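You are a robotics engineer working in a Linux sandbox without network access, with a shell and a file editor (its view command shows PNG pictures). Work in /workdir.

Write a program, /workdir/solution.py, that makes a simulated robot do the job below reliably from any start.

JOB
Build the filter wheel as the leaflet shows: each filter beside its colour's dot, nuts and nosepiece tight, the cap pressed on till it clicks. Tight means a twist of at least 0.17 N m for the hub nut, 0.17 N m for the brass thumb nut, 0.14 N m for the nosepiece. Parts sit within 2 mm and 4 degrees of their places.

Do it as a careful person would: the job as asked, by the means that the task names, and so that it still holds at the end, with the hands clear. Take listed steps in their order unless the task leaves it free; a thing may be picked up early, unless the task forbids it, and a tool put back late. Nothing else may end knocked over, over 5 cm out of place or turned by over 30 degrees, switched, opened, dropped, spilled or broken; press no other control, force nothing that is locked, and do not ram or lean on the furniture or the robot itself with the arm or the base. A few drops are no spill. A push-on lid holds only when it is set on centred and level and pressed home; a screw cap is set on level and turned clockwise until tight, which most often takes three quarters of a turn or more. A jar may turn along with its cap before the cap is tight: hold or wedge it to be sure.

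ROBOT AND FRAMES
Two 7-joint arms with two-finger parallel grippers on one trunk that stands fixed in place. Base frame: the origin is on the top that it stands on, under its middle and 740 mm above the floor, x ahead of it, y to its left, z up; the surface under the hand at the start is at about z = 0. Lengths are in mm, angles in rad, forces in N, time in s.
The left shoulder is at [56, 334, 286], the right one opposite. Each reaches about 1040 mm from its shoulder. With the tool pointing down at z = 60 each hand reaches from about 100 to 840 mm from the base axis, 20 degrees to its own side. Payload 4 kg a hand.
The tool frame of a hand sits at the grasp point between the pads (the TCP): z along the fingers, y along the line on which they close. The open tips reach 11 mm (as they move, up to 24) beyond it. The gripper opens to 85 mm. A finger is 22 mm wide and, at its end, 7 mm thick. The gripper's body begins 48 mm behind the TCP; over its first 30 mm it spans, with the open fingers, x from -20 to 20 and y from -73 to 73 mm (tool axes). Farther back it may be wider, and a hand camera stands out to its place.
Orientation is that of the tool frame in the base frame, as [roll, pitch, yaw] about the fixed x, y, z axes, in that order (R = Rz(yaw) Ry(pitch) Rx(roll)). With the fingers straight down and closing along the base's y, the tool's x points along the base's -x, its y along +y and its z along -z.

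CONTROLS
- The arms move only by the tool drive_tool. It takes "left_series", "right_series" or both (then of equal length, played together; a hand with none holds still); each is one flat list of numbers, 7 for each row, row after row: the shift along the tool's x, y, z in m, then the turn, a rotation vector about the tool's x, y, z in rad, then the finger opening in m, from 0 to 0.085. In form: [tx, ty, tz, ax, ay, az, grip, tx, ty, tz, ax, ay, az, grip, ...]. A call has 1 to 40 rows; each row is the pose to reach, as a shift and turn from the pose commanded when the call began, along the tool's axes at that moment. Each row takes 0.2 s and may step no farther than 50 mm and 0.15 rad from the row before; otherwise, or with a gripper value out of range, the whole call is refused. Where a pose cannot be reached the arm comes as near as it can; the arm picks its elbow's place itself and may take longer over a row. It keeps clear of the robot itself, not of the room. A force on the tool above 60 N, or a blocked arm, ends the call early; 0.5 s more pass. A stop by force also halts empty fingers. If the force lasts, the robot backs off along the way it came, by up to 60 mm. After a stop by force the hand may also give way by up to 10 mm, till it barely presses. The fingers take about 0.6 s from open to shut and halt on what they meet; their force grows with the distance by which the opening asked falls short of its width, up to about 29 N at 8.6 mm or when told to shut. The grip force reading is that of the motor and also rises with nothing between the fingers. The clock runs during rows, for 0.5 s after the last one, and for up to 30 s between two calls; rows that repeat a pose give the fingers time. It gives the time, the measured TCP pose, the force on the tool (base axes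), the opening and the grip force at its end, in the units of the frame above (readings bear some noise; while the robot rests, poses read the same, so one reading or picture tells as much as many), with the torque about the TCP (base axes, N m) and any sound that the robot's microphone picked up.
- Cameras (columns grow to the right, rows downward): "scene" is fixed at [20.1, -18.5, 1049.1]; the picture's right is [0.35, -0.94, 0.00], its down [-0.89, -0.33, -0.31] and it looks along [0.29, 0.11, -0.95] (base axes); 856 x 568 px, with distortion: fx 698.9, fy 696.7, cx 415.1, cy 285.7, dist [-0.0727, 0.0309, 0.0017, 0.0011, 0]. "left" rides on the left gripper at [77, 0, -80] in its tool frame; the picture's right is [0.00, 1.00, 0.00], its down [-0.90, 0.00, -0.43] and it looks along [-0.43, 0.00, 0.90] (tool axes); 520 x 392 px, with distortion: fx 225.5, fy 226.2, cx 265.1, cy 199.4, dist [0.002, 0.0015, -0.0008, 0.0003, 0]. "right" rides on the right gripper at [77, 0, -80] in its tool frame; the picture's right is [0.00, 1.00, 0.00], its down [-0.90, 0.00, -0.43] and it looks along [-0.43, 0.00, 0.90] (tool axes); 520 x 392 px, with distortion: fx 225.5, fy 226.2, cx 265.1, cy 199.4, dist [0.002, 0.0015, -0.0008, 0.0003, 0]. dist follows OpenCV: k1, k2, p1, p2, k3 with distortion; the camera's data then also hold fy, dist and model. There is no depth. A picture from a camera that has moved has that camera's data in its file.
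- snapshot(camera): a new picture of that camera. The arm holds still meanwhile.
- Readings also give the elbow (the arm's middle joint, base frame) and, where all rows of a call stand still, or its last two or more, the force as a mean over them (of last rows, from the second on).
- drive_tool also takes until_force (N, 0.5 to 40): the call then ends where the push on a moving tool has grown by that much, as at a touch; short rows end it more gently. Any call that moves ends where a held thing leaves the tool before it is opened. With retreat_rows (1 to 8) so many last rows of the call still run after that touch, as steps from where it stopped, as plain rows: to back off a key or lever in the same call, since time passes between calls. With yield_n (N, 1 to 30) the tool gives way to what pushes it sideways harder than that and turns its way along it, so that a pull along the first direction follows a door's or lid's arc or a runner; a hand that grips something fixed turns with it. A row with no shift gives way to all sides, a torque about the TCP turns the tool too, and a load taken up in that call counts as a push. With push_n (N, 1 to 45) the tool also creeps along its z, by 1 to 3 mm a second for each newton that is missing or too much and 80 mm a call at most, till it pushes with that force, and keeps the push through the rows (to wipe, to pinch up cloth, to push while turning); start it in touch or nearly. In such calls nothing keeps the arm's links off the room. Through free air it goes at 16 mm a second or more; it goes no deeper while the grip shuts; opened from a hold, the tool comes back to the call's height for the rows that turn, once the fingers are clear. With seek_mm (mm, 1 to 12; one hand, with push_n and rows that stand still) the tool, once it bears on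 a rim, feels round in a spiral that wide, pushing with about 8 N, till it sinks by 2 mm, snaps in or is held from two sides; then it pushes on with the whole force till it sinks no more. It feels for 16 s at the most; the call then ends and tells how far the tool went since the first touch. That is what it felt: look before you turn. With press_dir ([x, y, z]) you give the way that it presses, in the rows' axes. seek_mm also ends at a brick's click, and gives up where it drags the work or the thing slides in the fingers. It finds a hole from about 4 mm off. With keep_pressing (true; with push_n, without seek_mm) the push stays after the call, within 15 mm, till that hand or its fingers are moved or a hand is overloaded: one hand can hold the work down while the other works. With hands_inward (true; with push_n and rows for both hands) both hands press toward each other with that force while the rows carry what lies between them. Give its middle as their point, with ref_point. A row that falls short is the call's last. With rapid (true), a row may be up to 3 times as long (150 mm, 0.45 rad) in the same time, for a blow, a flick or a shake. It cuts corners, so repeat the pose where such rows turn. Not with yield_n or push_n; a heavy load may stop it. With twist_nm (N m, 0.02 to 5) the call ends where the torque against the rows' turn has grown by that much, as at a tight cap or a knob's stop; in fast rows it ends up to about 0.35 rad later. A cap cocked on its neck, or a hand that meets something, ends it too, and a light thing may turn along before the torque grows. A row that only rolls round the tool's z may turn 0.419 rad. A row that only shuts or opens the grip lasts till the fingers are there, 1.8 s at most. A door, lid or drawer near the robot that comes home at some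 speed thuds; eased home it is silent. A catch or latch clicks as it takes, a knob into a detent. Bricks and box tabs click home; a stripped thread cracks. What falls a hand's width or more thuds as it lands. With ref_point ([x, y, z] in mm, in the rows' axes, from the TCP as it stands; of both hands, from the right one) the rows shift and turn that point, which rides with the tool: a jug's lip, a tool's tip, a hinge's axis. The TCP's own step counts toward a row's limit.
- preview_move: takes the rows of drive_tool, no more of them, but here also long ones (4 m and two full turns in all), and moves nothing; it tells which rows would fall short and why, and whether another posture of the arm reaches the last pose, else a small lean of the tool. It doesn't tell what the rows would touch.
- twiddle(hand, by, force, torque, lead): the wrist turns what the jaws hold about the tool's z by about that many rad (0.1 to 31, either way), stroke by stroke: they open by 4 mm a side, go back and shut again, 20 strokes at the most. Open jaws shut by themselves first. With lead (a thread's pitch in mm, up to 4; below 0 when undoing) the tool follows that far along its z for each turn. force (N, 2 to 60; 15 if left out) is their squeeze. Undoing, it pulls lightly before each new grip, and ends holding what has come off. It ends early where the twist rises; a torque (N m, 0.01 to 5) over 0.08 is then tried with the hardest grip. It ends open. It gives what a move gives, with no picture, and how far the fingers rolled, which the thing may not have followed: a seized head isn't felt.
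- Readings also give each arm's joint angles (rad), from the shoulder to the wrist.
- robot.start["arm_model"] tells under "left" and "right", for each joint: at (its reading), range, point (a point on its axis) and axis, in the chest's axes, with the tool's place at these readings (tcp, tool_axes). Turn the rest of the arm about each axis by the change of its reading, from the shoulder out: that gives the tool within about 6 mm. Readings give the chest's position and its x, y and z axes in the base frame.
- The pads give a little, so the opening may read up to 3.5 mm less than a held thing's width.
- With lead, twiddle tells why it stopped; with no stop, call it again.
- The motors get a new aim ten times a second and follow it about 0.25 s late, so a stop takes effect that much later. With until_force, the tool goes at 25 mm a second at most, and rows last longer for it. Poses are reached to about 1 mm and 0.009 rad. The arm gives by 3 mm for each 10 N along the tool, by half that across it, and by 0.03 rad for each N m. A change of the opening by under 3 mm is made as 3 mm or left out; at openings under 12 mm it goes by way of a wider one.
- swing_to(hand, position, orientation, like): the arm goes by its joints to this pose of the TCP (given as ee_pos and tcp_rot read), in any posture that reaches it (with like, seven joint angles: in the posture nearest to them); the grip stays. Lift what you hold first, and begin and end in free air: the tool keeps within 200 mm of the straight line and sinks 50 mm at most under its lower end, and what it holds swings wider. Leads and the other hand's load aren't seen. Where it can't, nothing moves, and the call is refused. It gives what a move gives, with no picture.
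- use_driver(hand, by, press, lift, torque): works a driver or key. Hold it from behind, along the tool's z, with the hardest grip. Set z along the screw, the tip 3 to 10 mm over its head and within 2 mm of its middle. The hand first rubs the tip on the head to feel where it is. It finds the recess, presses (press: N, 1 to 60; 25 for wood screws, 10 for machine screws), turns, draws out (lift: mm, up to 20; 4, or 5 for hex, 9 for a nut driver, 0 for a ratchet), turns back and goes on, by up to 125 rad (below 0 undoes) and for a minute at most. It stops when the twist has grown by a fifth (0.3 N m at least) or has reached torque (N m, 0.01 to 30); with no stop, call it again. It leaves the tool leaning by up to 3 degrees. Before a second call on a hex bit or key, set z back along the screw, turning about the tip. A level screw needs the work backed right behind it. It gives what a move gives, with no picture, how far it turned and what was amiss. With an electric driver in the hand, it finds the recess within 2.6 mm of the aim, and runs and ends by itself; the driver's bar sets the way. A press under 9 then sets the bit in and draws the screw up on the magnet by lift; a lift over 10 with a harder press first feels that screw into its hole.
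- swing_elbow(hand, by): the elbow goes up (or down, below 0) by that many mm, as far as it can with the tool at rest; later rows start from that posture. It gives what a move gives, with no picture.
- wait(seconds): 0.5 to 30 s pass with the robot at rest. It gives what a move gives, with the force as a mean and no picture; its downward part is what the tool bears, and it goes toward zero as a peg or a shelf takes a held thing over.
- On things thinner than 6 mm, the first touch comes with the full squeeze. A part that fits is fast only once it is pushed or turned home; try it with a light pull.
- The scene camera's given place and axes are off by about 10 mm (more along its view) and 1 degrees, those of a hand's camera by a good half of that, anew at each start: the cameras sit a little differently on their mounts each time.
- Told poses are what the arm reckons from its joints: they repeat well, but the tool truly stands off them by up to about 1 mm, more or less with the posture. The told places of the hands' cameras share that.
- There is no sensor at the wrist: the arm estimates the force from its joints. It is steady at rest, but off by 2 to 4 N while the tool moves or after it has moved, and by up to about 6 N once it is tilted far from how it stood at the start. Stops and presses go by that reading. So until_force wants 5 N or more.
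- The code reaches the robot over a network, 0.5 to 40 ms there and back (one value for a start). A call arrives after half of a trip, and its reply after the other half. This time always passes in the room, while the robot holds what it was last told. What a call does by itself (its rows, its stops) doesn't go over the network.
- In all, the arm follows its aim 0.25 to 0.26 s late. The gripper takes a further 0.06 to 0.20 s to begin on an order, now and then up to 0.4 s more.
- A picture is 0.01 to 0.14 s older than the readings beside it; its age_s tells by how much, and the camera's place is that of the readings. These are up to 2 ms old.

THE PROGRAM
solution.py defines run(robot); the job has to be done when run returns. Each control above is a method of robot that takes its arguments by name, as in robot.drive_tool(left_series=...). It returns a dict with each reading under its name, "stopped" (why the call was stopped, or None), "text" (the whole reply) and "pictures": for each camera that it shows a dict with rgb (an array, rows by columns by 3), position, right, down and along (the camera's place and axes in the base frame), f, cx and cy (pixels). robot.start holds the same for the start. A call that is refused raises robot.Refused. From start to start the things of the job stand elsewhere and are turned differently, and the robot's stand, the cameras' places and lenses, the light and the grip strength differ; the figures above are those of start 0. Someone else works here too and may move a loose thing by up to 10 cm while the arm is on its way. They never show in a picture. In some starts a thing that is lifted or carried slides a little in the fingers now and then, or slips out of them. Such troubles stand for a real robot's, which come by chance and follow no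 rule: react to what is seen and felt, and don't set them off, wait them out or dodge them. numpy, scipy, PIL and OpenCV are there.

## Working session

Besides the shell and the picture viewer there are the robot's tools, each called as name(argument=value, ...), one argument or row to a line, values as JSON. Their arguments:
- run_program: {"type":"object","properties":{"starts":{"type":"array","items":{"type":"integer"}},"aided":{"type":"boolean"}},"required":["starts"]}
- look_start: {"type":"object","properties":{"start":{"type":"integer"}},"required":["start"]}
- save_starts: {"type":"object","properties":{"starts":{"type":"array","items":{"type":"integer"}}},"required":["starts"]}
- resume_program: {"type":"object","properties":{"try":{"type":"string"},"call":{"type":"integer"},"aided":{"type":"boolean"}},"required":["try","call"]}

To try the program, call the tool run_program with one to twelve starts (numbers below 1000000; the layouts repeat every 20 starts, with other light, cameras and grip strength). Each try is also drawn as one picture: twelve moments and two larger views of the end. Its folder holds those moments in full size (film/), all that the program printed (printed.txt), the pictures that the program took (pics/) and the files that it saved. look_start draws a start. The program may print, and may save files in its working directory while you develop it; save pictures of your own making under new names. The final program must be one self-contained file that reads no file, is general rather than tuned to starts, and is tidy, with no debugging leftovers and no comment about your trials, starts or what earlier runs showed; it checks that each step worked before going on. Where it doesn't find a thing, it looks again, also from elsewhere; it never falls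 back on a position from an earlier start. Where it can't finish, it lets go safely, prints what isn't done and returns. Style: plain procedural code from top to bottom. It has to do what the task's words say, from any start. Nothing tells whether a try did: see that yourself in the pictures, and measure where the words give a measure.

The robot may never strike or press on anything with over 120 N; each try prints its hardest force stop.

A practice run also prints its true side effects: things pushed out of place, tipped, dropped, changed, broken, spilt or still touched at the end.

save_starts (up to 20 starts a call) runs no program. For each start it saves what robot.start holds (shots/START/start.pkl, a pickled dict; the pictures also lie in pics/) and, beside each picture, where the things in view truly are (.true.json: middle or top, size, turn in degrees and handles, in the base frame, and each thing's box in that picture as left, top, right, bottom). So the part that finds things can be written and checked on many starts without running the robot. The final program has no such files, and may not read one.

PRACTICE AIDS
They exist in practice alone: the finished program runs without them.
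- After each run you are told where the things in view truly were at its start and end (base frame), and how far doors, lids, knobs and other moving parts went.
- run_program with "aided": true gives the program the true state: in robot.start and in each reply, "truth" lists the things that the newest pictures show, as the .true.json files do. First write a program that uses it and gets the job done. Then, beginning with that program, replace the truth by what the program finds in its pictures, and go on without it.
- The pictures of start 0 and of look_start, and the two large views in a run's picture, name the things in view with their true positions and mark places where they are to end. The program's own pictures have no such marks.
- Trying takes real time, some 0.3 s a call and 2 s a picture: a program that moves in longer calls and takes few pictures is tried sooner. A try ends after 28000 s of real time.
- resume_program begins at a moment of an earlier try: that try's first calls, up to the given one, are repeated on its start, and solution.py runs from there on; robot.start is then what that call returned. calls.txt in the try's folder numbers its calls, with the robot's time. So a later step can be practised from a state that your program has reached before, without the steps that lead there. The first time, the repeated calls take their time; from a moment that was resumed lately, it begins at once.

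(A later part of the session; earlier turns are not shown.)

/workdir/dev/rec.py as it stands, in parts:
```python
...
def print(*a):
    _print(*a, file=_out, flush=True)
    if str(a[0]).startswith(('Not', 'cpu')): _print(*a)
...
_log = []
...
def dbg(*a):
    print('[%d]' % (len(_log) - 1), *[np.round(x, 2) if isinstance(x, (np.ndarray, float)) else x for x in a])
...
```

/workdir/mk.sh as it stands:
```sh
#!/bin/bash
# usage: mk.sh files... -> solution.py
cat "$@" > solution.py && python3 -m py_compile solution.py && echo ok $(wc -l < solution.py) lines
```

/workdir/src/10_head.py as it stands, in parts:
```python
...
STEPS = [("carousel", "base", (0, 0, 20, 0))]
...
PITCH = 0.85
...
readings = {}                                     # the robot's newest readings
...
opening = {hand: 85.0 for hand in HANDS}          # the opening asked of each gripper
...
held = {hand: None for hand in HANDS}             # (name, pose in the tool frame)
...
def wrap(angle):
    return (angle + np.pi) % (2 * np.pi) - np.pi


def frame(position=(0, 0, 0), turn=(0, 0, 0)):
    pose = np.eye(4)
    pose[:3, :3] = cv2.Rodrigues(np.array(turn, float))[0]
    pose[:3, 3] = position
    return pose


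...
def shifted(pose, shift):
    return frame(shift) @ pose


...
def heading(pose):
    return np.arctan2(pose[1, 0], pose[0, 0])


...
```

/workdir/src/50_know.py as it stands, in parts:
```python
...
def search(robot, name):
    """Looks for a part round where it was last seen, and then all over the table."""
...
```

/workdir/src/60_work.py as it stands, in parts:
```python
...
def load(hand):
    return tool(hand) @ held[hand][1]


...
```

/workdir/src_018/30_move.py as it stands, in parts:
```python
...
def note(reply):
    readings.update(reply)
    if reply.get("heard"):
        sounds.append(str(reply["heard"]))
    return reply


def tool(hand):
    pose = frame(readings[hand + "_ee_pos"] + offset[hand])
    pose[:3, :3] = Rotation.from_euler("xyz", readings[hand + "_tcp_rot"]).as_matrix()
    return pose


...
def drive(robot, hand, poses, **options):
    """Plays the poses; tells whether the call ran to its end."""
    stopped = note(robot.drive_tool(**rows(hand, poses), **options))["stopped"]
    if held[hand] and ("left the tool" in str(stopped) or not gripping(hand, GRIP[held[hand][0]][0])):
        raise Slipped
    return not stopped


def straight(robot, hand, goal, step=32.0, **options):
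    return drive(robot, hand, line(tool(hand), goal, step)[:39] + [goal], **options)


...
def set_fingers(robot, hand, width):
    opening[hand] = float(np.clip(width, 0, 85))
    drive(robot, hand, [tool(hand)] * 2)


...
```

run_program(
  starts=[64,65,66,67,68,69,70,71,72,73,74,75],
  aided=true,
)

```text
start 64: the program ran to its end; ended at 1499 s after 479 calls; force stops 0; side effects: none; picture: runs/019_start64/film.png
truly, at the start (base frame, mm): drive base middle [274.0, -99.0, 31.0], turned -46.0 degrees; filter carousel middle [502.0, 328.0, 9.0], turned -85.0 degrees; red filter middle [267.0, 138.0, 8.0], turned -17.0 degrees; orange filter middle [346.0, 41.0, 8.0], turned -175.0 degrees; yellow filter middle [321.0, 322.0, 8.0], turned -122.0 degrees; green filter middle [389.0, 148.0, 8.0], turned -73.0 degrees; purple filter middle [349.0, 247.0, 8.0], turned 41.0 degrees; red wheel cover middle [466.0, -187.0, 24.0], turned -86.0 degrees; brass thumb nut middle [347.0, -241.0, 6.0], turned 43.0 degrees; brass thumb nut middle [338.0, -289.0, 6.0], turned -76.0 degrees; nosepiece middle [381.0, 383.0, 20.0], turned -66.0 degrees; yellow dust cap middle [641.0, -319.0, 7.0], turned 177.0 degrees; filter wheel leaflet middle [659.0, 0.0, 133.0], turned -90.0 degrees
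truly, at the end (base frame, mm): drive base middle [274.0, -99.0, 31.0], turned -46.0 degrees; red filter middle [245.0, -127.0, 30.0], turned -48.0 degrees; black keeper plate middle [273.0, -99.0, 44.0], turned -46.0 degrees; red wheel cover middle [274.0, -98.0, 42.0], turned -46.0 degrees; brass thumb nut middle [324.0, -150.0, 52.0], turned -19.0 degrees; brass thumb nut middle [223.0, -47.0, 52.0], turned 36.0 degrees; nosepiece middle [245.0, -126.0, 67.0], turned 160.0 degrees; yellow dust cap middle [245.0, -126.0, 83.0], turned -79.0 degrees
cpu 53.6

start 65: the program ran to its end; ended at 1450 s after 454 calls; force stops 0; side effects: none; picture: runs/019_start65/film.png
truly, at the start (base frame, mm): drive base middle [217.0, -100.0, 31.0], turned -114.0 degrees; filter carousel middle [449.0, 51.0, 9.0], turned 169.0 degrees; red filter middle [222.0, 94.0, 8.0], turned 72.0 degrees; orange filter middle [277.0, 53.0, 8.0], turned -166.0 degrees; yellow filter middle [291.0, 107.0, 8.0], turned 139.0 degrees; green filter middle [349.0, 21.0, 8.0], turned 72.0 degrees; blue filter middle [141.0, 242.0, 8.0], turned -5.0 degrees; purple filter middle [263.0, 181.0, 8.0], turned -18.0 degrees; black keeper plate middle [209.0, -283.0, 7.0], turned 100.0 degrees; red wheel cover middle [431.0, -179.0, 24.0], turned 139.0 degrees; hub nut middle [320.0, -384.0, 6.0], turned 105.0 degrees; brass thumb nut middle [448.0, -331.0, 6.0], turned 134.0 degrees; brass thumb nut middle [382.0, -360.0, 6.0], turned -104.0 degrees; nosepiece middle [480.0, 171.0, 20.0], turned 118.0 degrees; yellow dust cap middle [549.0, -396.0, 7.0], turned -121.0 degrees; filter wheel leaflet middle [655.0, -112.0, 133.0], turned -90.0 degrees
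truly, at the end (base frame, mm): drive base middle [216.0, -100.0, 31.0], turned -114.0 degrees; red filter middle [180.0, -84.0, 29.0], turned 69.0 degrees; black keeper plate middle [217.0, -100.0, 44.0], turned -114.0 degrees; red wheel cover middle [216.0, -100.0, 42.0], turned -114.0 degrees; brass thumb nut middle [245.0, -34.0, 52.0], turned -157.0 degrees; brass thumb nut middle [188.0, -166.0, 52.0], turned -163.0 degrees; nosepiece middle [179.0, -84.0, 67.0], turned 111.0 degrees; yellow dust cap middle [179.0, -84.0, 83.0], turned -39.0 degrees
cpu 45.7

start 66: the program ran to its end; ended at 1542 s after 525 calls; force stops 0; side effects: none; picture: runs/019_start66/film.png
truly, at the start (base frame, mm): drive base middle [258.0, -47.0, 31.0], turned 173.0 degrees; filter carousel middle [451.0, 11.0, 9.0], turned 44.0 degrees; red filter middle [112.0, 152.0, 8.0], turned -76.0 degrees; orange filter middle [343.0, 124.0, 8.0], turned -84.0 degrees; yellow filter middle [407.0, 218.0, 8.0], turned 75.0 degrees; green filter middle [224.0, 204.0, 8.0], turned -84.0 degrees; blue filter middle [236.0, 345.0, 8.0], turned 43.0 degrees; purple filter middle [257.0, 73.0, 8.0], turned -96.0 degrees; black keeper plate middle [288.0, -205.0, 7.0], turned 96.0 degrees; red wheel cover middle [464.0, -192.0, 24.0], turned -91.0 degrees; hub nut middle [133.0, -271.0, 6.0], turned -115.0 degrees; brass thumb nut middle [318.0, -307.0, 6.0], turned -53.0 degrees; brass thumb nut middle [424.0, -369.0, 6.0], turned -55.0 degrees; nosepiece middle [468.0, 263.0, 20.0], turned 114.0 degrees; yellow dust cap middle [487.0, -328.0, 7.0], turned 159.0 degrees; filter wheel leaflet middle [659.0, 0.0, 133.0], turned -90.0 degrees
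truly, at the end (base frame, mm): drive base middle [258.0, -47.0, 31.0], turned 173.0 degrees; red filter middle [263.0, -7.0, 29.0], turned -98.0 degrees; black keeper plate middle [258.0, -47.0, 44.0], turned 173.0 degrees; red wheel cover middle [258.0, -46.0, 42.0], turned 173.0 degrees; brass thumb nut middle [187.0, -38.0, 52.0], turned -94.0 degrees; brass thumb nut middle [330.0, -55.0, 52.0], turned -78.0 degrees; nosepiece middle [263.0, -7.0, 67.0], turned 64.0 degrees; yellow dust cap middle [263.0, -7.0, 83.0], turned 161.0 degrees
cpu 51.1

start 67: the program ran to its end; ended at 1341 s after 407 calls; force stops 0; side effects: none; picture: runs/019_start67/film.png
truly, at the start (base frame, mm): drive base middle [414.0, -10.0, 31.0], turned -94.0 degrees; filter carousel middle [462.0, 191.0, 9.0], turned -69.0 degrees; red filter middle [237.0, 83.0, 8.0], turned 126.0 degrees; orange filter middle [304.0, 93.0, 8.0], turned -106.0 degrees; yellow filter middle [366.0, 307.0, 8.0], turned -113.0 degrees; green filter middle [320.0, 150.0, 8.0], turned -71.0 degrees; blue filter middle [193.0, 277.0, 8.0], turned 159.0 degrees; purple filter middle [174.0, 160.0, 8.0], turned 137.0 degrees; black keeper plate middle [83.0, -148.0, 7.0], turned 76.0 degrees; red wheel cover middle [480.0, -239.0, 24.0], turned -91.0 degrees; hub nut middle [325.0, -316.0, 6.0], turned 101.0 degrees; brass thumb nut middle [346.0, -222.0, 6.0], turned -76.0 degrees; brass thumb nut middle [302.0, -399.0, 6.0], turned 69.0 degrees; nosepiece middle [537.0, 377.0, 20.0], turned -138.0 degrees; yellow dust cap middle [409.0, -366.0, 7.0], turned 21.0 degrees; filter wheel leaflet middle [659.0, 0.0, 133.0], turned -90.0 degrees
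truly, at the end (base frame, mm): drive base middle [414.0, -10.0, 31.0], turned -94.0 degrees; red filter middle [374.0, -7.0, 30.0], turned 107.0 degrees; black keeper plate middle [414.0, -10.0, 44.0], turned -95.0 degrees; red wheel cover middle [415.0, -10.0, 42.0], turned -94.0 degrees; brass thumb nut middle [409.0, -82.0, 52.0], turned -54.0 degrees; brass thumb nut middle [420.0, 62.0, 52.0], turned 161.0 degrees; nosepiece middle [375.0, -7.0, 67.0], turned 144.0 degrees; yellow dust cap middle [375.0, -7.0, 83.0], turned 61.0 degrees
cpu 43.2

start 68: the program ran to its end; ended at 1971 s after 459 calls; force stops 0; side effects: none; picture: runs/019_start68/film.png
truly, at the start (base frame, mm): drive base middle [370.0, 55.0, 31.0], turned -159.0 degrees; filter carousel middle [413.0, 272.0, 9.0], turned -17.0 degrees; red filter middle [97.0, 244.0, 8.0], turned 44.0 degrees; orange filter middle [183.0, 145.0, 8.0], turned -30.0 degrees; yellow filter middle [252.0, 356.0, 8.0], turned 98.0 degrees; green filter middle [181.0, 196.0, 8.0], turned -101.0 degrees; blue filter middle [144.0, 321.0, 8.0], turned 93.0 degrees; purple filter middle [240.0, 270.0, 8.0], turned -3.0 degrees; black keeper plate middle [169.0, -13.0, 7.0], turned 59.0 degrees; red wheel cover middle [415.0, -148.0, 24.0], turned 105.0 degrees; hub nut middle [267.0, -149.0, 6.0], turned -69.0 degrees; brass thumb nut middle [195.0, -200.0, 6.0], turned -110.0 degrees; brass thumb nut middle [225.0, -307.0, 6.0], turned -114.0 degrees; nosepiece middle [309.0, 467.0, 20.0], turned -123.0 degrees; yellow dust cap middle [367.0, -320.0, 7.0], turned -176.0 degrees; filter wheel leaflet middle [609.0, 50.0, 133.0], turned -90.0 degrees
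truly, at the end (base frame, mm): drive base middle [370.0, 56.0, 31.0], turned -159.0 degrees; red filter middle [356.0, 93.0, 29.0], turned 110.0 degrees; black keeper plate middle [370.0, 55.0, 44.0], turned -160.0 degrees; red wheel cover middle [370.0, 55.0, 42.0], turned -159.0 degrees; brass thumb nut middle [302.0, 30.0, 52.0], turned -88.0 degrees; brass thumb nut middle [437.0, 81.0, 52.0], turned -19.0 degrees; nosepiece middle [356.0, 93.0, 67.0], turned 138.0 degrees; yellow dust cap middle [356.0, 93.0, 83.0], turned -125.0 degrees
cpu 45.5

start 69: the program ran to its end; ended at 1432 s after 434 calls; force stops 0; side effects: none; picture: runs/019_start69/film.png
truly, at the start (base frame, mm): drive base middle [270.0, -42.0, 31.0], turned -90.0 degrees; filter carousel middle [366.0, 198.0, 9.0], turned 73.0 degrees; red filter middle [52.0, 170.0, 8.0], turned 103.0 degrees; orange filter middle [155.0, 34.0, 8.0], turned 158.0 degrees; yellow filter middle [179.0, 177.0, 8.0], turned -103.0 degrees; green filter middle [174.0, 96.0, 8.0], turned 86.0 degrees; blue filter middle [228.0, 295.0, 8.0], turned 21.0 degrees; purple filter middle [318.0, 91.0, 8.0], turned 104.0 degrees; black keeper plate middle [104.0, -157.0, 7.0], turned -28.0 degrees; red wheel cover middle [372.0, -254.0, 24.0], turned -92.0 degrees; hub nut middle [206.0, -189.0, 6.0], turned 1.0 degrees; brass thumb nut middle [219.0, -253.0, 6.0], turned -125.0 degrees; brass thumb nut middle [263.0, -251.0, 6.0], turned -162.0 degrees; nosepiece middle [248.0, 367.0, 20.0], turned 110.0 degrees; yellow dust cap middle [420.0, -446.0, 7.0], turned 6.0 degrees; filter wheel leaflet middle [559.0, 0.0, 133.0], turned -90.0 degrees
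truly, at the end (base frame, mm): drive base middle [269.0, -41.0, 31.0], turned -90.0 degrees; red wheel cover middle [269.0, -42.0, 42.0], turned -90.0 degrees; brass thumb nut middle [268.0, -113.0, 52.0], turned 130.0 degrees; brass thumb nut middle [269.0, 31.0, 52.0], turned 175.0 degrees; nosepiece middle [229.0, -41.0, 67.0], turned -40.0 degrees; yellow dust cap middle [229.0, -41.0, 83.0], turned 18.0 degrees
cpu 46.2

start 70: the program ran to its end; ended at 1464 s after 486 calls; force stops 0; side effects: none; picture: runs/019_start70/film.png
truly, at the start (base frame, mm): drive base middle [273.0, -24.0, 31.0], turned -173.0 degrees; filter carousel middle [450.0, 178.0, 9.0], turned -98.0 degrees; red filter middle [131.0, 177.0, 8.0], turned 74.0 degrees; orange filter middle [397.0, 10.0, 8.0], turned -77.0 degrees; yellow filter middle [375.0, 311.0, 8.0], turned -77.0 degrees; green filter middle [290.0, 165.0, 8.0], turned 25.0 degrees; purple filter middle [352.0, 160.0, 8.0], turned 60.0 degrees; black keeper plate middle [246.0, -229.0, 7.0], turned 36.0 degrees; red wheel cover middle [454.0, -178.0, 24.0], turned -95.0 degrees; hub nut middle [268.0, -385.0, 6.0], turned 1.0 degrees; brass thumb nut middle [192.0, -382.0, 6.0], turned -43.0 degrees; brass thumb nut middle [318.0, -345.0, 6.0], turned -63.0 degrees; nosepiece middle [468.0, 390.0, 20.0], turned 15.0 degrees; yellow dust cap middle [481.0, -330.0, 7.0], turned 66.0 degrees; filter wheel leaflet middle [659.0, 0.0, 133.0], turned -90.0 degrees
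truly, at the end (base frame, mm): drive base middle [273.0, -23.0, 31.0], turned -174.0 degrees; red filter middle [268.0, 17.0, 29.0], turned 51.0 degrees; black keeper plate middle [273.0, -23.0, 44.0], turned -174.0 degrees; red wheel cover middle [274.0, -23.0, 42.0], turned -174.0 degrees; brass thumb nut middle [345.0, -15.0, 52.0], turned 3.0 degrees; brass thumb nut middle [201.0, -31.0, 52.0], turned -116.0 degrees; nosepiece middle [269.0, 16.0, 67.0], turned -83.0 degrees; yellow dust cap middle [269.0, 16.0, 83.0], turned 72.0 degrees
cpu 56.5

start 71: the program ran to its end; ended at 1790 s after 480 calls; force stops 0; side effects: none; picture: runs/019_start71/film.png
truly, at the start (base frame, mm): drive base middle [223.0, 115.0, 31.0], turned 164.0 degrees; filter carousel middle [486.0, 530.0, 9.0], turned 7.0 degrees; red filter middle [451.0, 336.0, 8.0], turned -11.0 degrees; orange filter middle [458.0, 215.0, 8.0], turned 31.0 degrees; yellow filter middle [258.0, 327.0, 8.0], turned -135.0 degrees; green filter middle [261.0, 264.0, 8.0], turned -115.0 degrees; blue filter middle [318.0, 318.0, 8.0], turned -8.0 degrees; purple filter middle [520.0, 301.0, 8.0], turned 21.0 degrees; black keeper plate middle [308.0, -82.0, 7.0], turned -119.0 degrees; red wheel cover middle [471.0, 44.0, 24.0], turned 93.0 degrees; hub nut middle [126.0, -172.0, 6.0], turned -174.0 degrees; brass thumb nut middle [287.0, -252.0, 6.0], turned -166.0 degrees; brass thumb nut middle [424.0, -332.0, 6.0], turned -86.0 degrees; nosepiece middle [570.0, 388.0, 20.0], turned 131.0 degrees; yellow dust cap middle [450.0, -161.0, 7.0], turned 99.0 degrees; filter wheel leaflet middle [659.0, 100.0, 133.0], turned -90.0 degrees
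truly, at the end (base frame, mm): drive base middle [222.0, 114.0, 31.0], turned 163.0 degrees; red filter middle [234.0, 153.0, 29.0], turned -73.0 degrees; black keeper plate middle [222.0, 115.0, 44.0], turned 163.0 degrees; red wheel cover middle [222.0, 114.0, 42.0], turned 163.0 degrees; brass thumb nut middle [291.0, 93.0, 52.0], turned -112.0 degrees; brass thumb nut middle [153.0, 136.0, 52.0], turned -65.0 degrees; nosepiece middle [233.0, 153.0, 67.0], turned 47.0 degrees; yellow dust cap middle [233.0, 153.0, 83.0], turned 142.0 degrees
cpu 48.9

start 72: the program ran to its end; ended at 994 s after 395 calls; force stops 0; side effects: none; picture: runs/019_start72/film.png
truly, at the start (base frame, mm): drive base middle [252.0, 10.0, 31.0], turned 64.0 degrees; filter carousel middle [460.0, 200.0, 9.0], turned -87.0 degrees; red filter middle [117.0, 133.0, 8.0], turned -9.0 degrees; orange filter middle [440.0, 59.0, 8.0], turned -28.0 degrees; yellow filter middle [469.0, 299.0, 8.0], turned 122.0 degrees; green filter middle [245.0, 180.0, 8.0], turned 71.0 degrees; blue filter middle [344.0, 327.0, 8.0], turned -85.0 degrees; purple filter middle [354.0, 147.0, 8.0], turned 68.0 degrees; black keeper plate middle [217.0, -201.0, 7.0], turned -142.0 degrees; red wheel cover middle [453.0, -211.0, 24.0], turned 87.0 degrees; brass thumb nut middle [381.0, -333.0, 6.0], turned -66.0 degrees; brass thumb nut middle [279.0, -409.0, 6.0], turned -101.0 degrees; nosepiece middle [386.0, 410.0, 20.0], turned 7.0 degrees; yellow dust cap middle [363.0, -441.0, 7.0], turned -66.0 degrees; filter wheel leaflet middle [655.0, -18.0, 133.0], turned -90.0 degrees
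truly, at the end (base frame, mm): drive base middle [252.0, 9.0, 31.0], turned 64.0 degrees; red filter middle [288.0, -8.0, 29.0], turned -20.0 degrees; orange filter middle [286.0, 31.0, 29.0], turned -53.0 degrees; yellow filter middle [250.0, 49.0, 30.0], turned 94.0 degrees; green filter middle [217.0, 27.0, 29.0], turned 61.0 degrees; blue filter middle [219.0, -13.0, 30.0], turned -142.0 degrees; purple filter middle [255.0, -30.0, 29.0], turned 71.0 degrees; black keeper plate middle [252.0, 10.0, 44.0], turned 63.0 degrees; red wheel cover middle [252.0, 10.0, 42.0], turned 64.0 degrees; hub nut middle [252.0, 9.0, 56.0], turned 23.0 degrees; brass thumb nut middle [283.0, 74.0, 52.0], turned 105.0 degrees; brass thumb nut middle [335.0, -366.0, 6.0], turned -80.0 degrees; yellow dust cap middle [363.0, -441.0, 7.0], turned -66.0 degrees
Not done: thumb nut, thumb nut, nosepiece, cap
cpu 48.5

start 73: the program ran to its end; ended at 1978 s after 628 calls; force stops 0; side effects: none; picture: runs/019_start73/film.png
truly, at the start (base frame, mm): drive base middle [337.0, 84.0, 31.0], turned -83.0 degrees; filter carousel middle [411.0, 313.0, 9.0], turned -70.0 degrees; red filter middle [160.0, 238.0, 8.0], turned 57.0 degrees; orange filter middle [210.0, 167.0, 8.0], turned -96.0 degrees; yellow filter middle [229.0, 425.0, 8.0], turned -133.0 degrees; green filter middle [299.0, 231.0, 8.0], turned -52.0 degrees; blue filter middle [165.0, 323.0, 8.0], turned 108.0 degrees; purple filter middle [274.0, 317.0, 8.0], turned -116.0 degrees; black keeper plate middle [165.0, 20.0, 7.0], turned 175.0 degrees; red wheel cover middle [392.0, -115.0, 24.0], turned -82.0 degrees; hub nut middle [238.0, -156.0, 6.0], turned -116.0 degrees; brass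 thumb nut middle [353.0, -235.0, 6.0], turned -116.0 degrees; brass thumb nut middle [460.0, -318.0, 6.0], turned 135.0 degrees; nosepiece middle [510.0, 429.0, 20.0], turned -70.0 degrees; yellow dust cap middle [451.0, -246.0, 7.0], turned -17.0 degrees; filter wheel leaflet middle [600.0, 34.0, 133.0], turned -89.0 degrees
truly, at the end (base frame, mm): drive base middle [347.0, 91.0, 31.0], turned -91.0 degrees; red wheel cover middle [347.0, 92.0, 42.0], turned -92.0 degrees; brass thumb nut middle [346.0, 19.0, 52.0], turned -94.0 degrees; brass thumb nut middle [349.0, 163.0, 52.0], turned 171.0 degrees; nosepiece middle [510.0, 429.0, 20.0], turned -70.0 degrees; yellow dust cap middle [451.0, -246.0, 7.0], turned -17.0 degrees
Not done: thumb nut, nosepiece, cap
cpu 98.4

start 74: the program ran to its end; ended at 1787 s after 468 calls; force stops 0; side effects: none; picture: runs/019_start74/film.png
truly, at the start (base frame, mm): drive base middle [272.0, -86.0, 31.0], turned 47.0 degrees; filter carousel middle [444.0, 155.0, 9.0], turned -86.0 degrees; red filter middle [309.0, 115.0, 8.0], turned 167.0 degrees; orange filter middle [260.0, 109.0, 8.0], turned -14.0 degrees; yellow filter middle [402.0, 407.0, 8.0], turned 4.0 degrees; blue filter middle [361.0, 296.0, 8.0], turned 47.0 degrees; purple filter middle [247.0, 166.0, 8.0], turned 104.0 degrees; black keeper plate middle [414.0, -477.0, 7.0], turned 177.0 degrees; red wheel cover middle [462.0, -221.0, 24.0], turned -93.0 degrees; hub nut middle [272.0, -240.0, 6.0], turned -117.0 degrees; brass thumb nut middle [313.0, -291.0, 6.0], turned 75.0 degrees; brass thumb nut middle [215.0, -418.0, 6.0], turned -154.0 degrees; nosepiece middle [567.0, 337.0, 20.0], turned 136.0 degrees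; yellow dust cap middle [475.0, -370.0, 7.0], turned -99.0 degrees; filter wheel leaflet middle [654.0, 15.0, 133.0], turned -89.0 degrees
truly, at the end (base frame, mm): drive base middle [273.0, -86.0, 31.0], turned 47.0 degrees; red filter middle [302.0, -114.0, 29.0], turned 127.0 degrees; black keeper plate middle [272.0, -86.0, 44.0], turned 46.0 degrees; red wheel cover middle [273.0, -86.0, 43.0], turned 46.0 degrees; brass thumb nut middle [322.0, -33.0, 52.0], turned 19.0 degrees; brass thumb nut middle [188.0, -130.0, 11.0], turned 143.0 degrees; yellow dust cap middle [475.0, -370.0, 7.0], turned -99.0 degrees
Not done: thumb nut, nosepiece, cap
cpu 75.1

start 75: the program ran to its end; ended at 2535 s after 545 calls; force stops 0; side effects: none; picture: runs/019_start75/film.png
truly, at the start (base frame, mm): drive base middle [398.0, 25.0, 31.0], turned -176.0 degrees; filter carousel middle [413.0, 244.0, 9.0], turned -66.0 degrees; red filter middle [138.0, 241.0, 8.0], turned 170.0 degrees; orange filter middle [305.0, 174.0, 8.0], turned -91.0 degrees; yellow filter middle [283.0, 363.0, 8.0], turned -37.0 degrees; green filter middle [251.0, 56.0, 8.0], turned 112.0 degrees; blue filter middle [283.0, 421.0, 8.0], turned -79.0 degrees; purple filter middle [207.0, 253.0, 8.0], turned -85.0 degrees; black keeper plate middle [138.0, 35.0, 7.0], turned 151.0 degrees; red wheel cover middle [405.0, -206.0, 24.0], turned -82.0 degrees; hub nut middle [66.0, -242.0, 6.0], turned -124.0 degrees; brass thumb nut middle [220.0, -163.0, 6.0], turned -56.0 degrees; brass thumb nut middle [295.0, -408.0, 6.0], turned -152.0 degrees; nosepiece middle [429.0, 396.0, 20.0], turned -56.0 degrees; yellow dust cap middle [388.0, -384.0, 7.0],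 turned 1.0 degrees; filter wheel leaflet middle [603.0, 58.0, 133.0], turned -89.0 degrees
truly, at the end (base frame, mm): drive base middle [398.0, 24.0, 31.0], turned -176.0 degrees; red filter middle [396.0, 64.0, 29.0], turned 156.0 degrees; black keeper plate middle [398.0, 24.0, 44.0], turned -177.0 degrees; red wheel cover middle [398.0, 24.0, 42.0], turned -176.0 degrees; brass thumb nut middle [326.0, 20.0, 52.0], turned -48.0 degrees; brass thumb nut middle [470.0, 29.0, 52.0], turned -139.0 degrees; nosepiece middle [396.0, 64.0, 67.0], turned -145.0 degrees; yellow dust cap middle [396.0, 64.0, 83.0], turned 64.0 degrees
cpu 51.8
```

```bash
cd /workdir; for s in 72 73 74; do echo "=== $s"; awk '/===== thumb/{f=1} f' runs/019_start$s/debug.txt | grep -v "look1\|look2\|   z \|in hand\|lined up\|state kept\|ref1" | cut -c1-215 | head -48; done
```

```text
=== 72
[333] ===== thumb nut right 1.91 lean 0.0 twist -0.01 spot None
[340]  shut thumb nut 22.0 44.7 [-0.16  0.   26.98] [-0.94 -0.31  0.  ] 0.69
   #342 drive_tool t=741.1 stopped in row 14 (right hand): the held thing left the tool; the commanded pose is now the measured one
[342]  SLIPPED thumb nut [381.21 -78.79  16.12  -0.12  -0.29  26.3 ]
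[343] ===== thumb nut right 6.0 lean 0.1 twist 0.05 spot [330. 120.]
[350]  shut thumb nut 22.0 45.4 [ 2.44  0.   28.39] [-0.48 -0.51  0.05] 0.72
   #352 drive_tool t=755.4 stopped in row 9 (right hand): the held thing left the tool; the commanded pose is now the measured one
[352]  SLIPPED thumb nut [ 355.33 -342.47   78.92   -0.4     0.53   16.84]
[355] found thumb nut [382.9  -91.89   0.     0.     0.     0.  ] 0.62
[362] found thumb nut [ 335.32 -366.09    0.      0.      0.      0.  ] 0.93
[362] ===== thumb nut right 1.94 lean 0.0 twist -0.12 spot None
[369]  shut thumb nut 21.7 44.4 [-0.02  0.   26.9 ] [ 0.51 -0.11 -0.  ] 0.43
[374]  ref2 cover [252.22   9.48  17.56   0.     0.    64.06] 0.89
[377]  down 0 [ -0.16   0.15  -0.76  -0.28  -0.09 -30.6 ] [2.2, 1.1, 4.1]
   #378 twiddle t=814.8 fingers rolled: 6.283 | strokes: 3
[378]  twiddled [ -0.56   0.29  -0.26   0.66  -0.55 149.49] 0 0 0.09
   #380 twiddle t=848.9 fingers rolled: 6.283 | strokes: 3
[380]  twiddled [  0.34  -0.4    0.54   0.62   0.56 149.61] 0 0 0.07
   #382 twiddle t=882.6 fingers rolled: 6.283 | strokes: 3
[382]  twiddled [ -0.65  -0.24  -0.06  -0.28  -0.09 149.32] 0 0 0.05
   #384 twiddle t=916.4 fingers rolled: 6.283 | strokes: 3
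[384]  twiddled [ -0.02  -0.57   0.34   0.3   -0.29 149.21] 0 0 0.03
   #386 twiddle t=950.5 fingers rolled: 6.283 | strokes: 3
[386]  twiddled [  0.7   -0.42   1.04   0.21  -0.01 149.21] 0 0 0.01
   #388 twiddle t=984.6 fingers rolled: 6.283 | strokes: 3
[388]  twiddled [ -1.     0.34  -0.06   0.52  -0.3  149.21] 0 0 -0.01
[393]  placed thumb nut [-1.56 -0.08 -1.03  0.    0.    0.  ] 0.79
Not done: thumb nut, thumb nut, nosepiece, cap
cpu 48.5
=== 73
[321] ===== thumb nut right 2.22 lean 0.0 twist -0.07 spot None
[329]  shut thumb nut 21.8 29.8 [ 0.12  0.   26.9 ] [-0.58 -0.21 -0.  ] 0.73
[334]  ref2 cover [336.33  83.95  18.11   0.     0.   -84.09] 0.9
   #339 drive_tool t=1043.2 stopped in row 10 (right hand): force
[339]  down 0 [ -0.45   0.86   5.09  -0.01   0.06 165.56] [1.5, 0.7, 1.0]
   #340 twiddle t=1066.5 fingers rolled: 6.283 | strokes: 3
[340]  twiddled [ -0.05   1.02   4.59   0.36   0.93 -14.75] 4.24 0 0.09
   #342 twiddle t=1101.0 fingers rolled: 6.283 | strokes: 3
[342]  twiddled [ -0.54   0.91   3.09  -0.33   0.33 -14.92] 3.39 0 0.09
   #344 twiddle t=1135.2 fingers rolled: 6.283 | strokes: 3
[344]  twiddled [ -0.5    0.87   2.79  -0.18   0.25 -14.81] 2.54 0 0.09
   #346 twiddle t=1169.7 fingers rolled: 6.283 | strokes: 3
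[346]  twiddled [ -0.12   1.06   1.     0.71   0.49 -14.8 ] 1.69 0 0.09
   #348 twiddle t=1203.9 fingers rolled: 6.283 | strokes: 3
[348]  twiddled [ -0.28   0.98   0.49  -0.18   0.66 -14.64] 0.84 0 0.09
   #350 twiddle t=1238.2 fingers rolled: 6.283 | strokes: 3
[350]  twiddled [  0.13   0.96  -0.21  -0.24  -0.   -15.04] 0 0 0.09
   #352 twiddle t=1254.3 fingers rolled: 0.593 | strokes: 2 | stopped: the twist at the wrist rose to the torque asked for
[352]  twiddled [0.04 0.86 0.39 0.02 0.18 5.59] 0 1 0.09
   #354 twiddle t=1267.8 fingers rolled: 0.035 | strokes: 2 | stopped: the twist at the wrist rose to the torque asked for
[354]  twiddled [ 0.15  0.82  0.39  0.26  0.19 -8.9 ] 0 2 0.09
[358]  placed thumb nut [ 0.06  1.15 -0.93  0.    0.    0.  ] 0.88
[358] ===== thumb nut right 3.11 lean 0.0 twist 0.75 spot None
[366]  shut thumb nut 22.1 29.5 [-0.78  0.   26.45] [-0.33 -0.17 -0.  ] 0.7
[371]  ref2 cover [336.51  83.07  18.36   0.     0.   -83.87] 0.88
   #375 drive_tool t=1295.0 stopped in row 11 (right hand): force
[375]  down 0 [ -0.02  -0.12   5.    -0.16   0.08 134.98] [2.0, 0.8, 2.3]
   #376 twiddle t=1318.2 fingers rolled: 6.283 | strokes: 3
[376]  twiddled [ -1.33   0.02   4.6   -0.82  -0.01 -45.1 ] 4.15 0 0.09
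   #378 twiddle t=1352.7 fingers rolled: 6.283 | strokes: 3
[378]  twiddled [ -1.39   0.24   2.4   -0.17  -0.09 -45.21] 3.3 0 0.09
   #380 twiddle t=1387.2 fingers rolled: 6.283 | strokes: 3
[380]  twiddled [ -1.41   0.09   3.59  -0.29  -0.45 -45.1 ] 2.45 0 0.09
   #382 twiddle t=1421.3 fingers rolled: 6.283 | strokes: 3
[382]  twiddled [ -0.98   0.1    2.8   -0.13  -0.13 -44.93] 1.6 0 0.09
   #384 twiddle t=1455.7 fingers rolled: 6.283 | strokes: 3
[384]  twiddled [ -1.1    0.05   0.9    0.08   0.08 -45.21] 0.75 0 0.09
   #386 twiddle t=1489.9 fingers rolled: 6.283 | strokes: 3
[386]  twiddled [ -1.63  -0.02  -0.    -0.29   0.11 -45.27] 0 0 0.09
   #388 twiddle t=1504.2 fingers rolled: 0.297 | strokes: 2 | stopped: the twist at the wrist rose to the torque asked for
[388]  twiddled [ -0.8    0.01  -0.    -0.25   0.15 -65.1 ] 0 1 0.09
   #390 twiddle t=1568.2 fingers rolled: 5.009 | strokes: 7
[390]  twiddled [  -1.15    0.4    -0.2    -0.24    0.41 -115.98] 0 0 0.07
   #392 twiddle t=1585.0 fingers rolled: 0.0 | strokes: 0 | stopped: the grip shut on nothing
[392]  twiddled [-0.18 -0.55 -0.11  0.11 -0.37 64.1 ] 0.0 0 0.05
   #394 twiddle t=1588.3 fingers rolled: 0.0 | strokes: 0 | stopped: the jaws are shut, and hold nothing
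[394]  twiddled [ 0.39 -0.93  1.   -0.25 -0.01 64.11] 0.0 0 0.03
   #396 twiddle t=1591.6 fingers rolled: 0.0 | strokes: 0 | stopped: the jaws are shut, and hold nothing
=== 74
[350] ===== thumb nut right 1.89 lean 0.0 twist 0.09 spot None
[357]  shut thumb nut 22.1 25.0 [-0.37  0.   27.19] [-0.25 -0.13 -0.  ] 0.7
[362]  ref2 cover [271.64 -86.3   18.     0.     0.    47.06] 0.86
   #364 drive_tool t=1118.8 stopped in row 9 (right hand): force
[364]  down 0 [  0.42   0.15   5.82  -0.25   0.05 -15.09] [1.8, 0.5, 1.9]
   #365 twiddle t=1141.7 fingers rolled: 6.283 | strokes: 3
[365]  twiddled [  1.49   0.19   4.42   0.36  -0.2  164.31] 4.97 0 0.09
   #367 twiddle t=1176.0 fingers rolled: 6.283 | strokes: 3
[367]  twiddled [  0.93   0.08   3.52   0.15  -0.08 164.31] 4.12 0 0.09
   #369 twiddle t=1210.0 fingers rolled: 6.283 | strokes: 3
[369]  twiddled [  1.7   -0.01   2.52   0.35   0.27 164.43] 3.27 0 0.09
   #371 twiddle t=1244.0 fingers rolled: 6.283 | strokes: 3
[371]  twiddled [  1.47   0.05   2.42  -0.35   0.2  164.43] 2.42 0 0.09
   #373 twiddle t=1278.0 fingers rolled: 6.283 | strokes: 3
[373]  twiddled [  0.93  -0.09   0.72   0.28  -0.34 164.31] 1.57 0 0.09
   #375 twiddle t=1312.0 fingers rolled: 6.283 | strokes: 3
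[375]  twiddled [  0.82   0.08   0.22  -0.03   0.11 164.49] 0.72 0 0.09
   #377 twiddle t=1350.0 fingers rolled: 6.283 | strokes: 3
[377]  twiddled [  2.06   0.04  -0.18  -0.14  -0.16 164.89] 0 0 0.09
   #379 twiddle t=1400.8 fingers rolled: 6.283 | strokes: 5
[379]  twiddled [  0.38  -0.28   0.22   0.18   0.05 -15.78] 0 0 0.07
   #381 twiddle t=1436.9 fingers rolled: 6.283 | strokes: 5
[381]  twiddled [  1.8   -1.33   1.02   0.42   0.23 152.  ] 0 0 0.05
   #383 twiddle t=1495.0 fingers rolled: 6.283 | strokes: 6
[383]  twiddled [  1.71  -0.84  -0.38   0.06   0.01 141.28] 0 0 0.03
   #385 twiddle t=1518.6 fingers rolled: 0.035 | strokes: 2 | stopped: the twist at the wrist rose to the torque asked for
[385]  twiddled [ -0.68   0.73  -0.78   0.13   0.21 -54.16] 0 1 0.03
   #387 twiddle t=1565.2 fingers rolled: 4.189 | strokes: 5 | stopped: the twist at the wrist rose to the torque asked for
[387]  twiddled [ 1.12 -0.6  -1.18  0.26  0.19 61.52] 0 1 0.03
   #389 twiddle t=1599.3 fingers rolled: 5.55 | strokes: 4 | stopped: the twist at the wrist rose to the torque asked for
[389]  twiddled [  0.76  -0.41   0.12   0.05   0.31 -91.06] 0 1 0.03
   #391 twiddle t=1642.9 fingers rolled: 3.665 | strokes: 5 | stopped: the twist at the wrist rose to the torque asked for
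[391]  twiddled [ 0.92 -1.01 -0.38 -0.22 -0.06 58.54] 0 1 0.03
   #393 twiddle t=1658.6 fingers rolled: 0.541 | strokes: 2 | stopped: the twist at the wrist rose to the torque asked for
[393]  twiddled [ 0.7  -0.01 -0.78  0.24  0.24 86.95] 0 2 0.03
[398]  placed thumb nut [ 0.93 -0.86 -0.7   0.    0.    0.  ] 0.79
[398] ===== thumb nut right 9.08 lean 0.31 twist 0.15 spot [ 170. -180.]
[406]  shut thumb nut 21.8 24.6 [ 7.25  0.   28.36] [-1.31  0.09  0.43] 0.92
   #409 drive_tool t=1683.4 stopped in row 8 (right hand): force
[409]  set down [ 170.37 -180.34   -0.21   -0.14   -0.08   89.65]
[411] ===== thumb nut left 3.51 lean 0.0 twist -0.48 spot None
[420]  shut thumb nut 21.8 24.9 [ 0.07  0.   26.55] [-0.26  0.41  0.  ] 0.64
[424]  AMISS
   #426 drive_tool t=1713.2 stopped in row 8 (left hand): force
[426]  set down [ 170.02 -179.91    2.45    0.     -0.     86.56]
[428] ===== thumb nut left 3.52 lean 0.0 twist -0.27 spot None
[435]  shut thumb nut 22.1 24.7 [-0.54  0.   26.54] [ 0.12  0.18 -0.  ] 0.59
   #437 drive_tool t=1725.8 stopped in row 7 (left hand): the held thing left the tool; the commanded pose is now the measured one
```

```bash
cd /workdir; cat > dev/b3.py <<'E'
import pickle,sys,numpy as np
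L=pickle.load(open(f'/workdir/runs/{sys.argv[1]}/log.pkl','rb'));h=sys.argv[2]
for i in range(int(sys.argv[3]),int(sys.argv[4])+1):
    n,kw,r=L[i]
    if n=='snapshot':
        print(i,n,[(t['name'][:9],t['centre'],t['yaw'],t['tilt']) for t in r.get('truth') or [] if any(k in t['name'] for k in sys.argv[5:])]);continue
    print(i,n,r['time_s'],r[h+'_ee_pos'],np.round(r[h+'_tcp_rot'],2),'F',r[h+'_wrist_force'],'T',r[h+'_wrist_torque'],'o',r[h+'_opening'],'q',np.round(r[h+'_joint angles'],2),[(t['name'][:9],t['centre'],t['yaw'],t['tilt']) for t in r.get('truth') or [] if any(k in t['name'] for k in sys.argv[5:])])
E
python3 dev/b3.py 019_start73 right 384 394 base thumb | cut -c1-330; python3 dev/b3.py 019_start72 right 353 355 thumb| cut -c1-330;python3 dev/b3.py 019_start72 right 365 368 thumb| cut -c1-330; python3 - <<'E'
import pickle
L=pickle.load(open('/workdir/runs/019_start73/log.pkl','rb'));print(L[390][2]['text'][:900])
E
```

```text
384 twiddle 1455.7 [329.3, 154.8, 73.7] [-3.14 -0.   -1.47] F [0.5, 0.7, 0.7] T [-0.13, 0.07, 0.09] o 32.6 q [ 1.3   0.84  0.43  1.42 -0.38  0.96 -2.24] [('drive bas', [337.0, 84.0, 31.0], -84.0, 0), ('brass thu', [345.0, 13.0, 52.0], -87.0, 0), ('brass thu', [329.0, 156.0, 53.0], -172.0, 0)]
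385 drive_tool 1456.7 [329.3, 154.8, 73.7] [-3.14 -0.   -1.47] F [0.5, 0.6, 0.5] T [-0.11, 0.08, 0.09] o 32.6 q [ 1.3   0.84  0.43  1.42 -0.38  0.96 -2.24] [('drive bas', [337.0, 84.0, 31.0], -84.0, 0), ('brass thu', [345.0, 13.0, 52.0], -87.0, 0), ('brass thu', [329.0, 156.0, 53.0], -172.0, 0)]
386 twiddle 1489.9 [329.3, 155.2, 72.8] [ 3.14  0.   -1.47] F [0.1, 0.6, -0.2] T [-0.03, -0.02, 0.12] o 33.6 q [ 1.3   0.84  0.43  1.43 -0.39  0.96 -2.24] [('drive bas', [337.0, 84.0, 31.0], -84.0, 0), ('brass thu', [345.0, 13.0, 52.0], -87.0, 0), ('brass thu', [329.0, 156.0, 52.0], -160.0, 0)]
387 drive_tool 1490.8 [329.6, 154.2, 73.0] [ 3.14  0.   -1.47] F [-0.4, 1.9, 0.4] T [-0.19, -0.11, 0.15] o 33.6 q [ 1.3   0.84  0.43  1.43 -0.39  0.96 -2.24] [('drive bas', [337.0, 84.0, 31.0], -84.0, 0), ('brass thu', [345.0, 13.0, 52.0], -87.0, 0), ('brass thu', [329.0, 156.0, 52.0], -160.0, 0)]
388 twiddle 1504.2 [329.1, 154.4, 72.8] [ 3.14  0.   -1.82] F [0.8, 0.7, 1.2] T [-0.08, 0.11, 0.15] o 32.3 q [ 1.34  0.85  0.51  1.44 -0.46  0.98 -2.53] [('drive bas', [337.0, 84.0, 31.0], -84.0, 0), ('brass thu', [345.0, 13.0, 52.0], -87.0, 0), ('brass thu', [329.0, 156.0, 52.0], -177.0, 0)]
389 drive_tool 1505.1 [329.1, 154.4, 72.8] [ 3.14  0.   -1.82] F [0.9, 0.5, 1.1] T [-0.04, 0.14, 0.15] o 32.3 q [ 1.34  0.85  0.51  1.44 -0.46  0.98 -2.53] [('drive bas', [337.0, 84.0, 31.0], -84.0, 0), ('brass thu', [345.0, 13.0, 52.0], -87.0, 0), ('brass thu', [329.0, 156.0, 52.0], -177.0, 0)]
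390 twiddle 1568.2 [328.8, 155.3, 72.6] [-3.14  0.   -2.7 ] F [1.3, 0.4, -1.5] T [0.04, 0.16, -0.11] o 32.6 q [ 1.69  1.4   1.66  1.45 -1.4   1.68 -2.93] [('drive bas', [337.0, 84.0, 31.0], -83.0, 0), ('brass thu', [345.0, 13.0, 52.0], -86.0, 0), ('brass thu', [329.0, 156.0, 52.0], 180.0, 0)]
391 drive_tool 1569.1 [330.1, 154.5, 73.9] [-3.14  0.   -2.7 ] F [0.3, 1.7, -0.1] T [-0.11, -0.03, -0.18] o 32.6 q [ 1.69  1.39  1.66  1.45 -1.4   1.68 -2.93] [('drive bas', [337.0, 84.0, 31.0], -83.0, 0), ('brass thu', [345.0, 13.0, 52.0], -86.0, 0), ('brass thu', [329.0, 156.0, 52.0], 180.0, 0)]
392 twiddle 1585.0 [329.3, 154.8, 72.7] [ 3.14 -0.01  0.44] F [0.3, 0.8, 1.2] T [-0.13, 0.04, 0.22] o 0.0 q [ 1.63  1.09  1.18  1.45 -1.03  1.28  0.08] [('drive bas', [347.0, 91.0, 31.0], -91.0, 0), ('brass thu', [346.0, 19.0, 52.0], -94.0, 0), ('brass thu', [349.0, 163.0, 52.0], 171.0, 0)]
393 drive_tool 1586.0 [329.2, 154.3, 73.9] [3.14 0.   0.44] F [1.2, 0.4, 0.4] T [-0.07, 0.16, 0.13] o 32.0 q [ 1.62  1.09  1.18  1.44 -1.02  1.29  0.08] [('drive bas', [347.0, 91.0, 31.0], -91.0, 0), ('brass thu', [346.0, 19.0, 52.0], -94.0, 0), ('brass thu', [349.0, 163.0, 52.0], 171.0, 0)]
394 twiddle 1588.3 [329.2, 154.3, 73.8] [3.14 0.   0.44] F [1.4, 0.3, 0.3] T [-0.05, 0.18, 0.13] o 0.0 q [ 1.62  1.09  1.18  1.44 -1.02  1.29  0.08] [('drive bas', [347.0, 91.0, 31.0], -91.0, 0), ('brass thu', [346.0, 19.0, 52.0], -94.0, 0), ('brass thu', [349.0, 163.0, 52.0], 171.0, 0)]
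353 drive_tool 756.8 [356.4, -341.9, 107.3] [-3.14  0.11  0.03] F [-0.6, 0.7, 0.8] T [-0.19, -0.14, 0.0] o 28.9 q [ 0.38  0.41  0.53  2.19 -0.28  0.73  0.38] [('brass thu', [335.0, -366.0, 6.0], -80.0, 0)]
354 drive_tool 759.5 [380.4, -78.4, 190.0] [3.14 0.   0.67] F [0.9, 0.9, 2.0] T [-0.21, 0.1, -0.09] o 28.9 q [ 0.9   0.37  0.32  1.83 -0.13  0.97  0.14] [('brass thu', [335.0, -366.0, 6.0], -80.0, 0)]
355 snapshot []
365 drive_tool 777.5 [382.9, -92.8, 42.5] [-3.14 -0.    0.52] F [0.8, 1.6, 4.1] T [-0.18, 0.16, 0.03] o 42.2 q [ 0.82  0.63  0.28  2.02 -0.34  0.53  0.22] []
366 snapshot []
367 drive_tool 779.1 [382.3, -92.4, 26.3] [3.14 0.   0.52] F [1.6, 0.3, 2.5] T [0.01, 0.18, 0.09] o 42.2 q [ 0.82  0.67  0.27  2.02 -0.35  0.5   0.22] []
368 drive_tool 780.4 [382.2, -92.5, 26.1] [3.14 0.   0.52] F [2.1, 0.5, 2.6] T [-0.02, 0.26, 0.03] o 21.7 q [ 0.82  0.67  0.27  2.02 -0.35  0.5   0.22] [('brass thu', [382.0, -93.0, 6.0], 84.0, 179), ('brass thu', [335.0, -366.0, 6.0], -80.0, 0)]
time_s: 1568.2
left_ee_pos: [290.3, 489.2, 341.7]
left_tcp_rot: [-3.134, -0.004, 0.403]
left_wrist_force: [0.5, -1.6, 0.5]
left_mean force: [0.55, -1.52, 0.64]
left_wrist_torque: [0.3, -0.2, 0.03]
left_opening: 41.6
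left_gripper_force: 0.0
left_joint angles: [0.482, -0.175, 0.923, 1.84, 0.148, 1.407, 0.009]
left_elbow: [3.1, 368.9, 700.9]
right_ee_pos: [328.8, 155.3, 72.6]
right_tcp_rot: [-3.138, 0.005, -2.703]
right_wrist_force: [1.3, 0.4, -1.5]
right_mean force: [1.22, 0.27, -1.5]
right_wrist_torque: [0.04, 0.16, -0.11]
right_opening: 32.6
right_gripper_force: 0.1
right_joint angles: [1.691, 1.395, 1.663, 1.449, -1.405, 1.677, -2.929]
right_elbow: [22.1, 84.1, 352.8]
chest position: [-0.0, 0.1, 286.0]
chest axes: [[1.0, 0.0, 0.0], [0.0, 1.0, 0.0], [0.0, 0.0, 1.0]]
fingers rolled: 5.009
strokes: 7
```

```bash
cd /workdir; cat > dev/tw.py <<'E'
import glob,re,sys,os
for d in sorted(glob.glob('/workdir/runs/%s*'%sys.argv[1])):
    out=[];g=''
    for l in open(d+'/debug.txt'):
        m=re.match(r'\[\d+\]  shut (hub nut|thumb nut|nosepiece) ([\d.]+) ([\d.]+)',l)
        if m: g=m.group(3);nm=m.group(1)[0];new=True
        m=re.search(r'twiddle t=\S+ fingers rolled: ([\d.]+) \| strokes: (\d+)(.*)',l)
        if m:
            if new: out.append('\n   '+nm+':');new=False
            out.append('.' if m.group(1)=='6.283' and m.group(2)=='3' else ' %.1f/%s%s'%(float(m.group(1)),m.group(2),'T' if 'rose' in m.group(3) else '?' if m.group(3) else ''))
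    print(os.path.basename(d)[4:],'grip',g,''.join(out).replace('\n  ',' |'))
E
python3 dev/tw.py 019
```

```text
start64 grip 34.2  | h:...... 0.2/2T 0.5/2T | t:...... 0.2/2T 0.0/2T | t:. 6.3/4 6.3/4 6.3/4 6.3/4 5.7/5T 0.0/2T | n: 6.3/4 6.3/4 5.8/5T 0.0/2T
start65 grip 44.5  | h:...... 0.2/2T 0.0/2T | t: 6.3/4 6.3/4 6.3/4 6.3/4 6.3/4 6.3/4 0.2/2T 0.0/2T | t:...... 0.4/2T 0.0/2T | n:.. 5.7/4T 0.0/2T
start66 grip 44.5  | h:...... 0.3/2T 0.0/2T | t: 6.3/4 6.3/4 6.3/4 6.3/4 6.3/4 6.3/4 0.4/2T 0.0/2T | t: 6.3/4 6.3/4 6.3/4 6.3/4 6.3/4 6.3/4 0.2/2T 0.0/2T | n:.. 5.7/4T 0.0/2T
start67 grip 42.6  | h:...... 0.2/2T 1.0/4T | t:...... 0.5/2T 0.0/2T | t:..... 5.6/4T 0.0/2T | n:.. 5.6/4T 0.0/2T
start68 grip 21.8  | h:...... 6.3/4 6.3/6 4.6/5T 6.3/5 6.3/6 0.0/2T 0.4/2T | t:. 6.3/4 6.3/4 6.3/4 6.3/4 6.3/4 6.3/4 6.3/4 6.3/6 0.4/2T 0.4/2T | t:. 6.3/4 6.3/4 6.3/4 6.3/4 6.3/4 6.3/4 6.3/6 6.3/4. 6.3/4 1.1/4T 0.5/3T | n:.. 5.6/4T 0.0/2T
start69 grip 33.7  | h:...... 0.2/2T 0.0/2T | t:...... 0.2/2T 2.8/5T 0.0/2T | t:...... 0.0/2T 0.0/2T | n: 6.3/4 6.3/4 6.3/4 0.0/2T 0.0/2T
start70 grip 39.3  | h:...... 0.0/2T 0.1/2T | t: 6.3/4 6.3/4 6.3/4 6.3/4 6.3/4 6.3/4 0.6/2T 0.0/2T | t: 6.3/4 6.3/4 6.3/4 6.3/4 6.3/4 6.3/4 0.0/2T 0.0/2T | n:.. 5.6/4T 0.0/2T
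start71 grip 28.7  | h:...... 0.0/2T 1.1/3T | t:...... 2.0/4T 6.3/7 6.3/6 6.3/6 0.2/2T 6.3/5 0.5/2T 0.4/2T | t:...... 6.3/5 0.2/2T 0.0/2T | n:... 0.0/2T 0.0/2T
start72 grip 44.4  | h:...... 0.3/2T 0.0/2T | t:......
start73 grip 29.5  | h:...... 0.0/2T 6.3/5 0.4/2T 6.3/4 6.3/5 6.3/8 6.3/6 2.6/4T 3.1/4T 0.0/2T | t:...... 0.6/2T 0.0/2T | t:...... 0.3/2T 5.0/7 0.0/0? 0.0/0? 0.0/0? 0.0/0?
start74 grip 24.7  | h:...... 6.3/7 6.3/4 6.3/4 6.3/8 6.3/6 0.2/2T 6.3/8 0.3/2T 4.0/4T 0.5/2T | t:....... 6.3/5 6.3/5 6.3/6 0.0/2T 4.2/5T 5.5/4T 3.7/5T 0.5/2T
start75 grip 24.8  | h:...... 4.7/7 6.3/8 6.3/4 0.2/2T 6.3/5 5.3/9T 4.9/5T 0.4/2T | t:. 6.3/4 6.3/4 6.3/4 6.3/4 6.3/4 6.3/8. 5.5/7 0.0/2T 6.3/6 2.3/4T 1.9/5T 3.0/5T 0.5/2T | t: 6.3/4 6.3/4 6.3/4 6.3/4 6.3/4 6.3/4 6.3/6 6.3/5 6.3/6 3.4/5T 6.3/6 1.0/4T 4.7/6T 6.2/8T 0.0/2T | n:.. 5.6/4T 0.0/2T
```

```bash
cd /workdir; cat > dev/tq.py <<'E'
# development only: measures the twist at which the fingers slip
def _nut(hand,name):
    T=[t for t in _log[-1][2].get('truth') or [] if name in t['name'] and t['centre'][2]>30]
    return (T[0]['yaw'],T[0]['centre'][2]) if T else None
def screw_home(robot, hand, seat):
    name = held[hand][0]; held[hand]=None; start=tool(hand)
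    for k in range(14):
        reply = note(robot.twiddle(hand=hand, by=2*np.pi, force=60, torque=0.07, lead=PITCH))
        opening[hand]=32
        dbg(' tw',reply['fingers rolled'],tool(hand)[2,3]-start[2,3],_nut(hand,name))
        straight(robot,hand,shifted(start,(0,0,tool(hand)[2,3]-start[2,3])))
        if reply['stopped']: break
    mid=tool(hand)
    for shut in (0,1,1,0):
        opening[hand]=32
        straight(robot,hand,mid@frame(turn=(0,0,-0.7)))
        straight(robot,hand,mid@frame(turn=(0,0,-0.5)))
        if shut: set_fingers(robot,hand,0)
        out=[]
        for k in range(1,21):
            drive(robot,hand,[mid@frame(turn=(0,0,-0.5+0.05*k))])
            out.append((round(float(np.degrees(wrap(heading(mid)-heading(tool(hand)))))),readings[hand+'_wrist_torque'][2],_nut(hand,name)))
        dbg('TQ',name,shut,readings[hand+'_gripper_force'],' '.join('%d'%round(100*t) for a,t,n in out),'| yaw',' '.join('%d'%n[0] if n else '-' for a,t,n in out))
        set_fingers(robot,hand,32)
    return True
STEPS[:]=[("thumb nut","base",(72,0,46,0)),("hub nut","base",(0,0,50.7,0))]
E
./mk.sh src/[1-6]*.py dev/tq.py dev/rec.py
```

```text
ok 1441 lines
```

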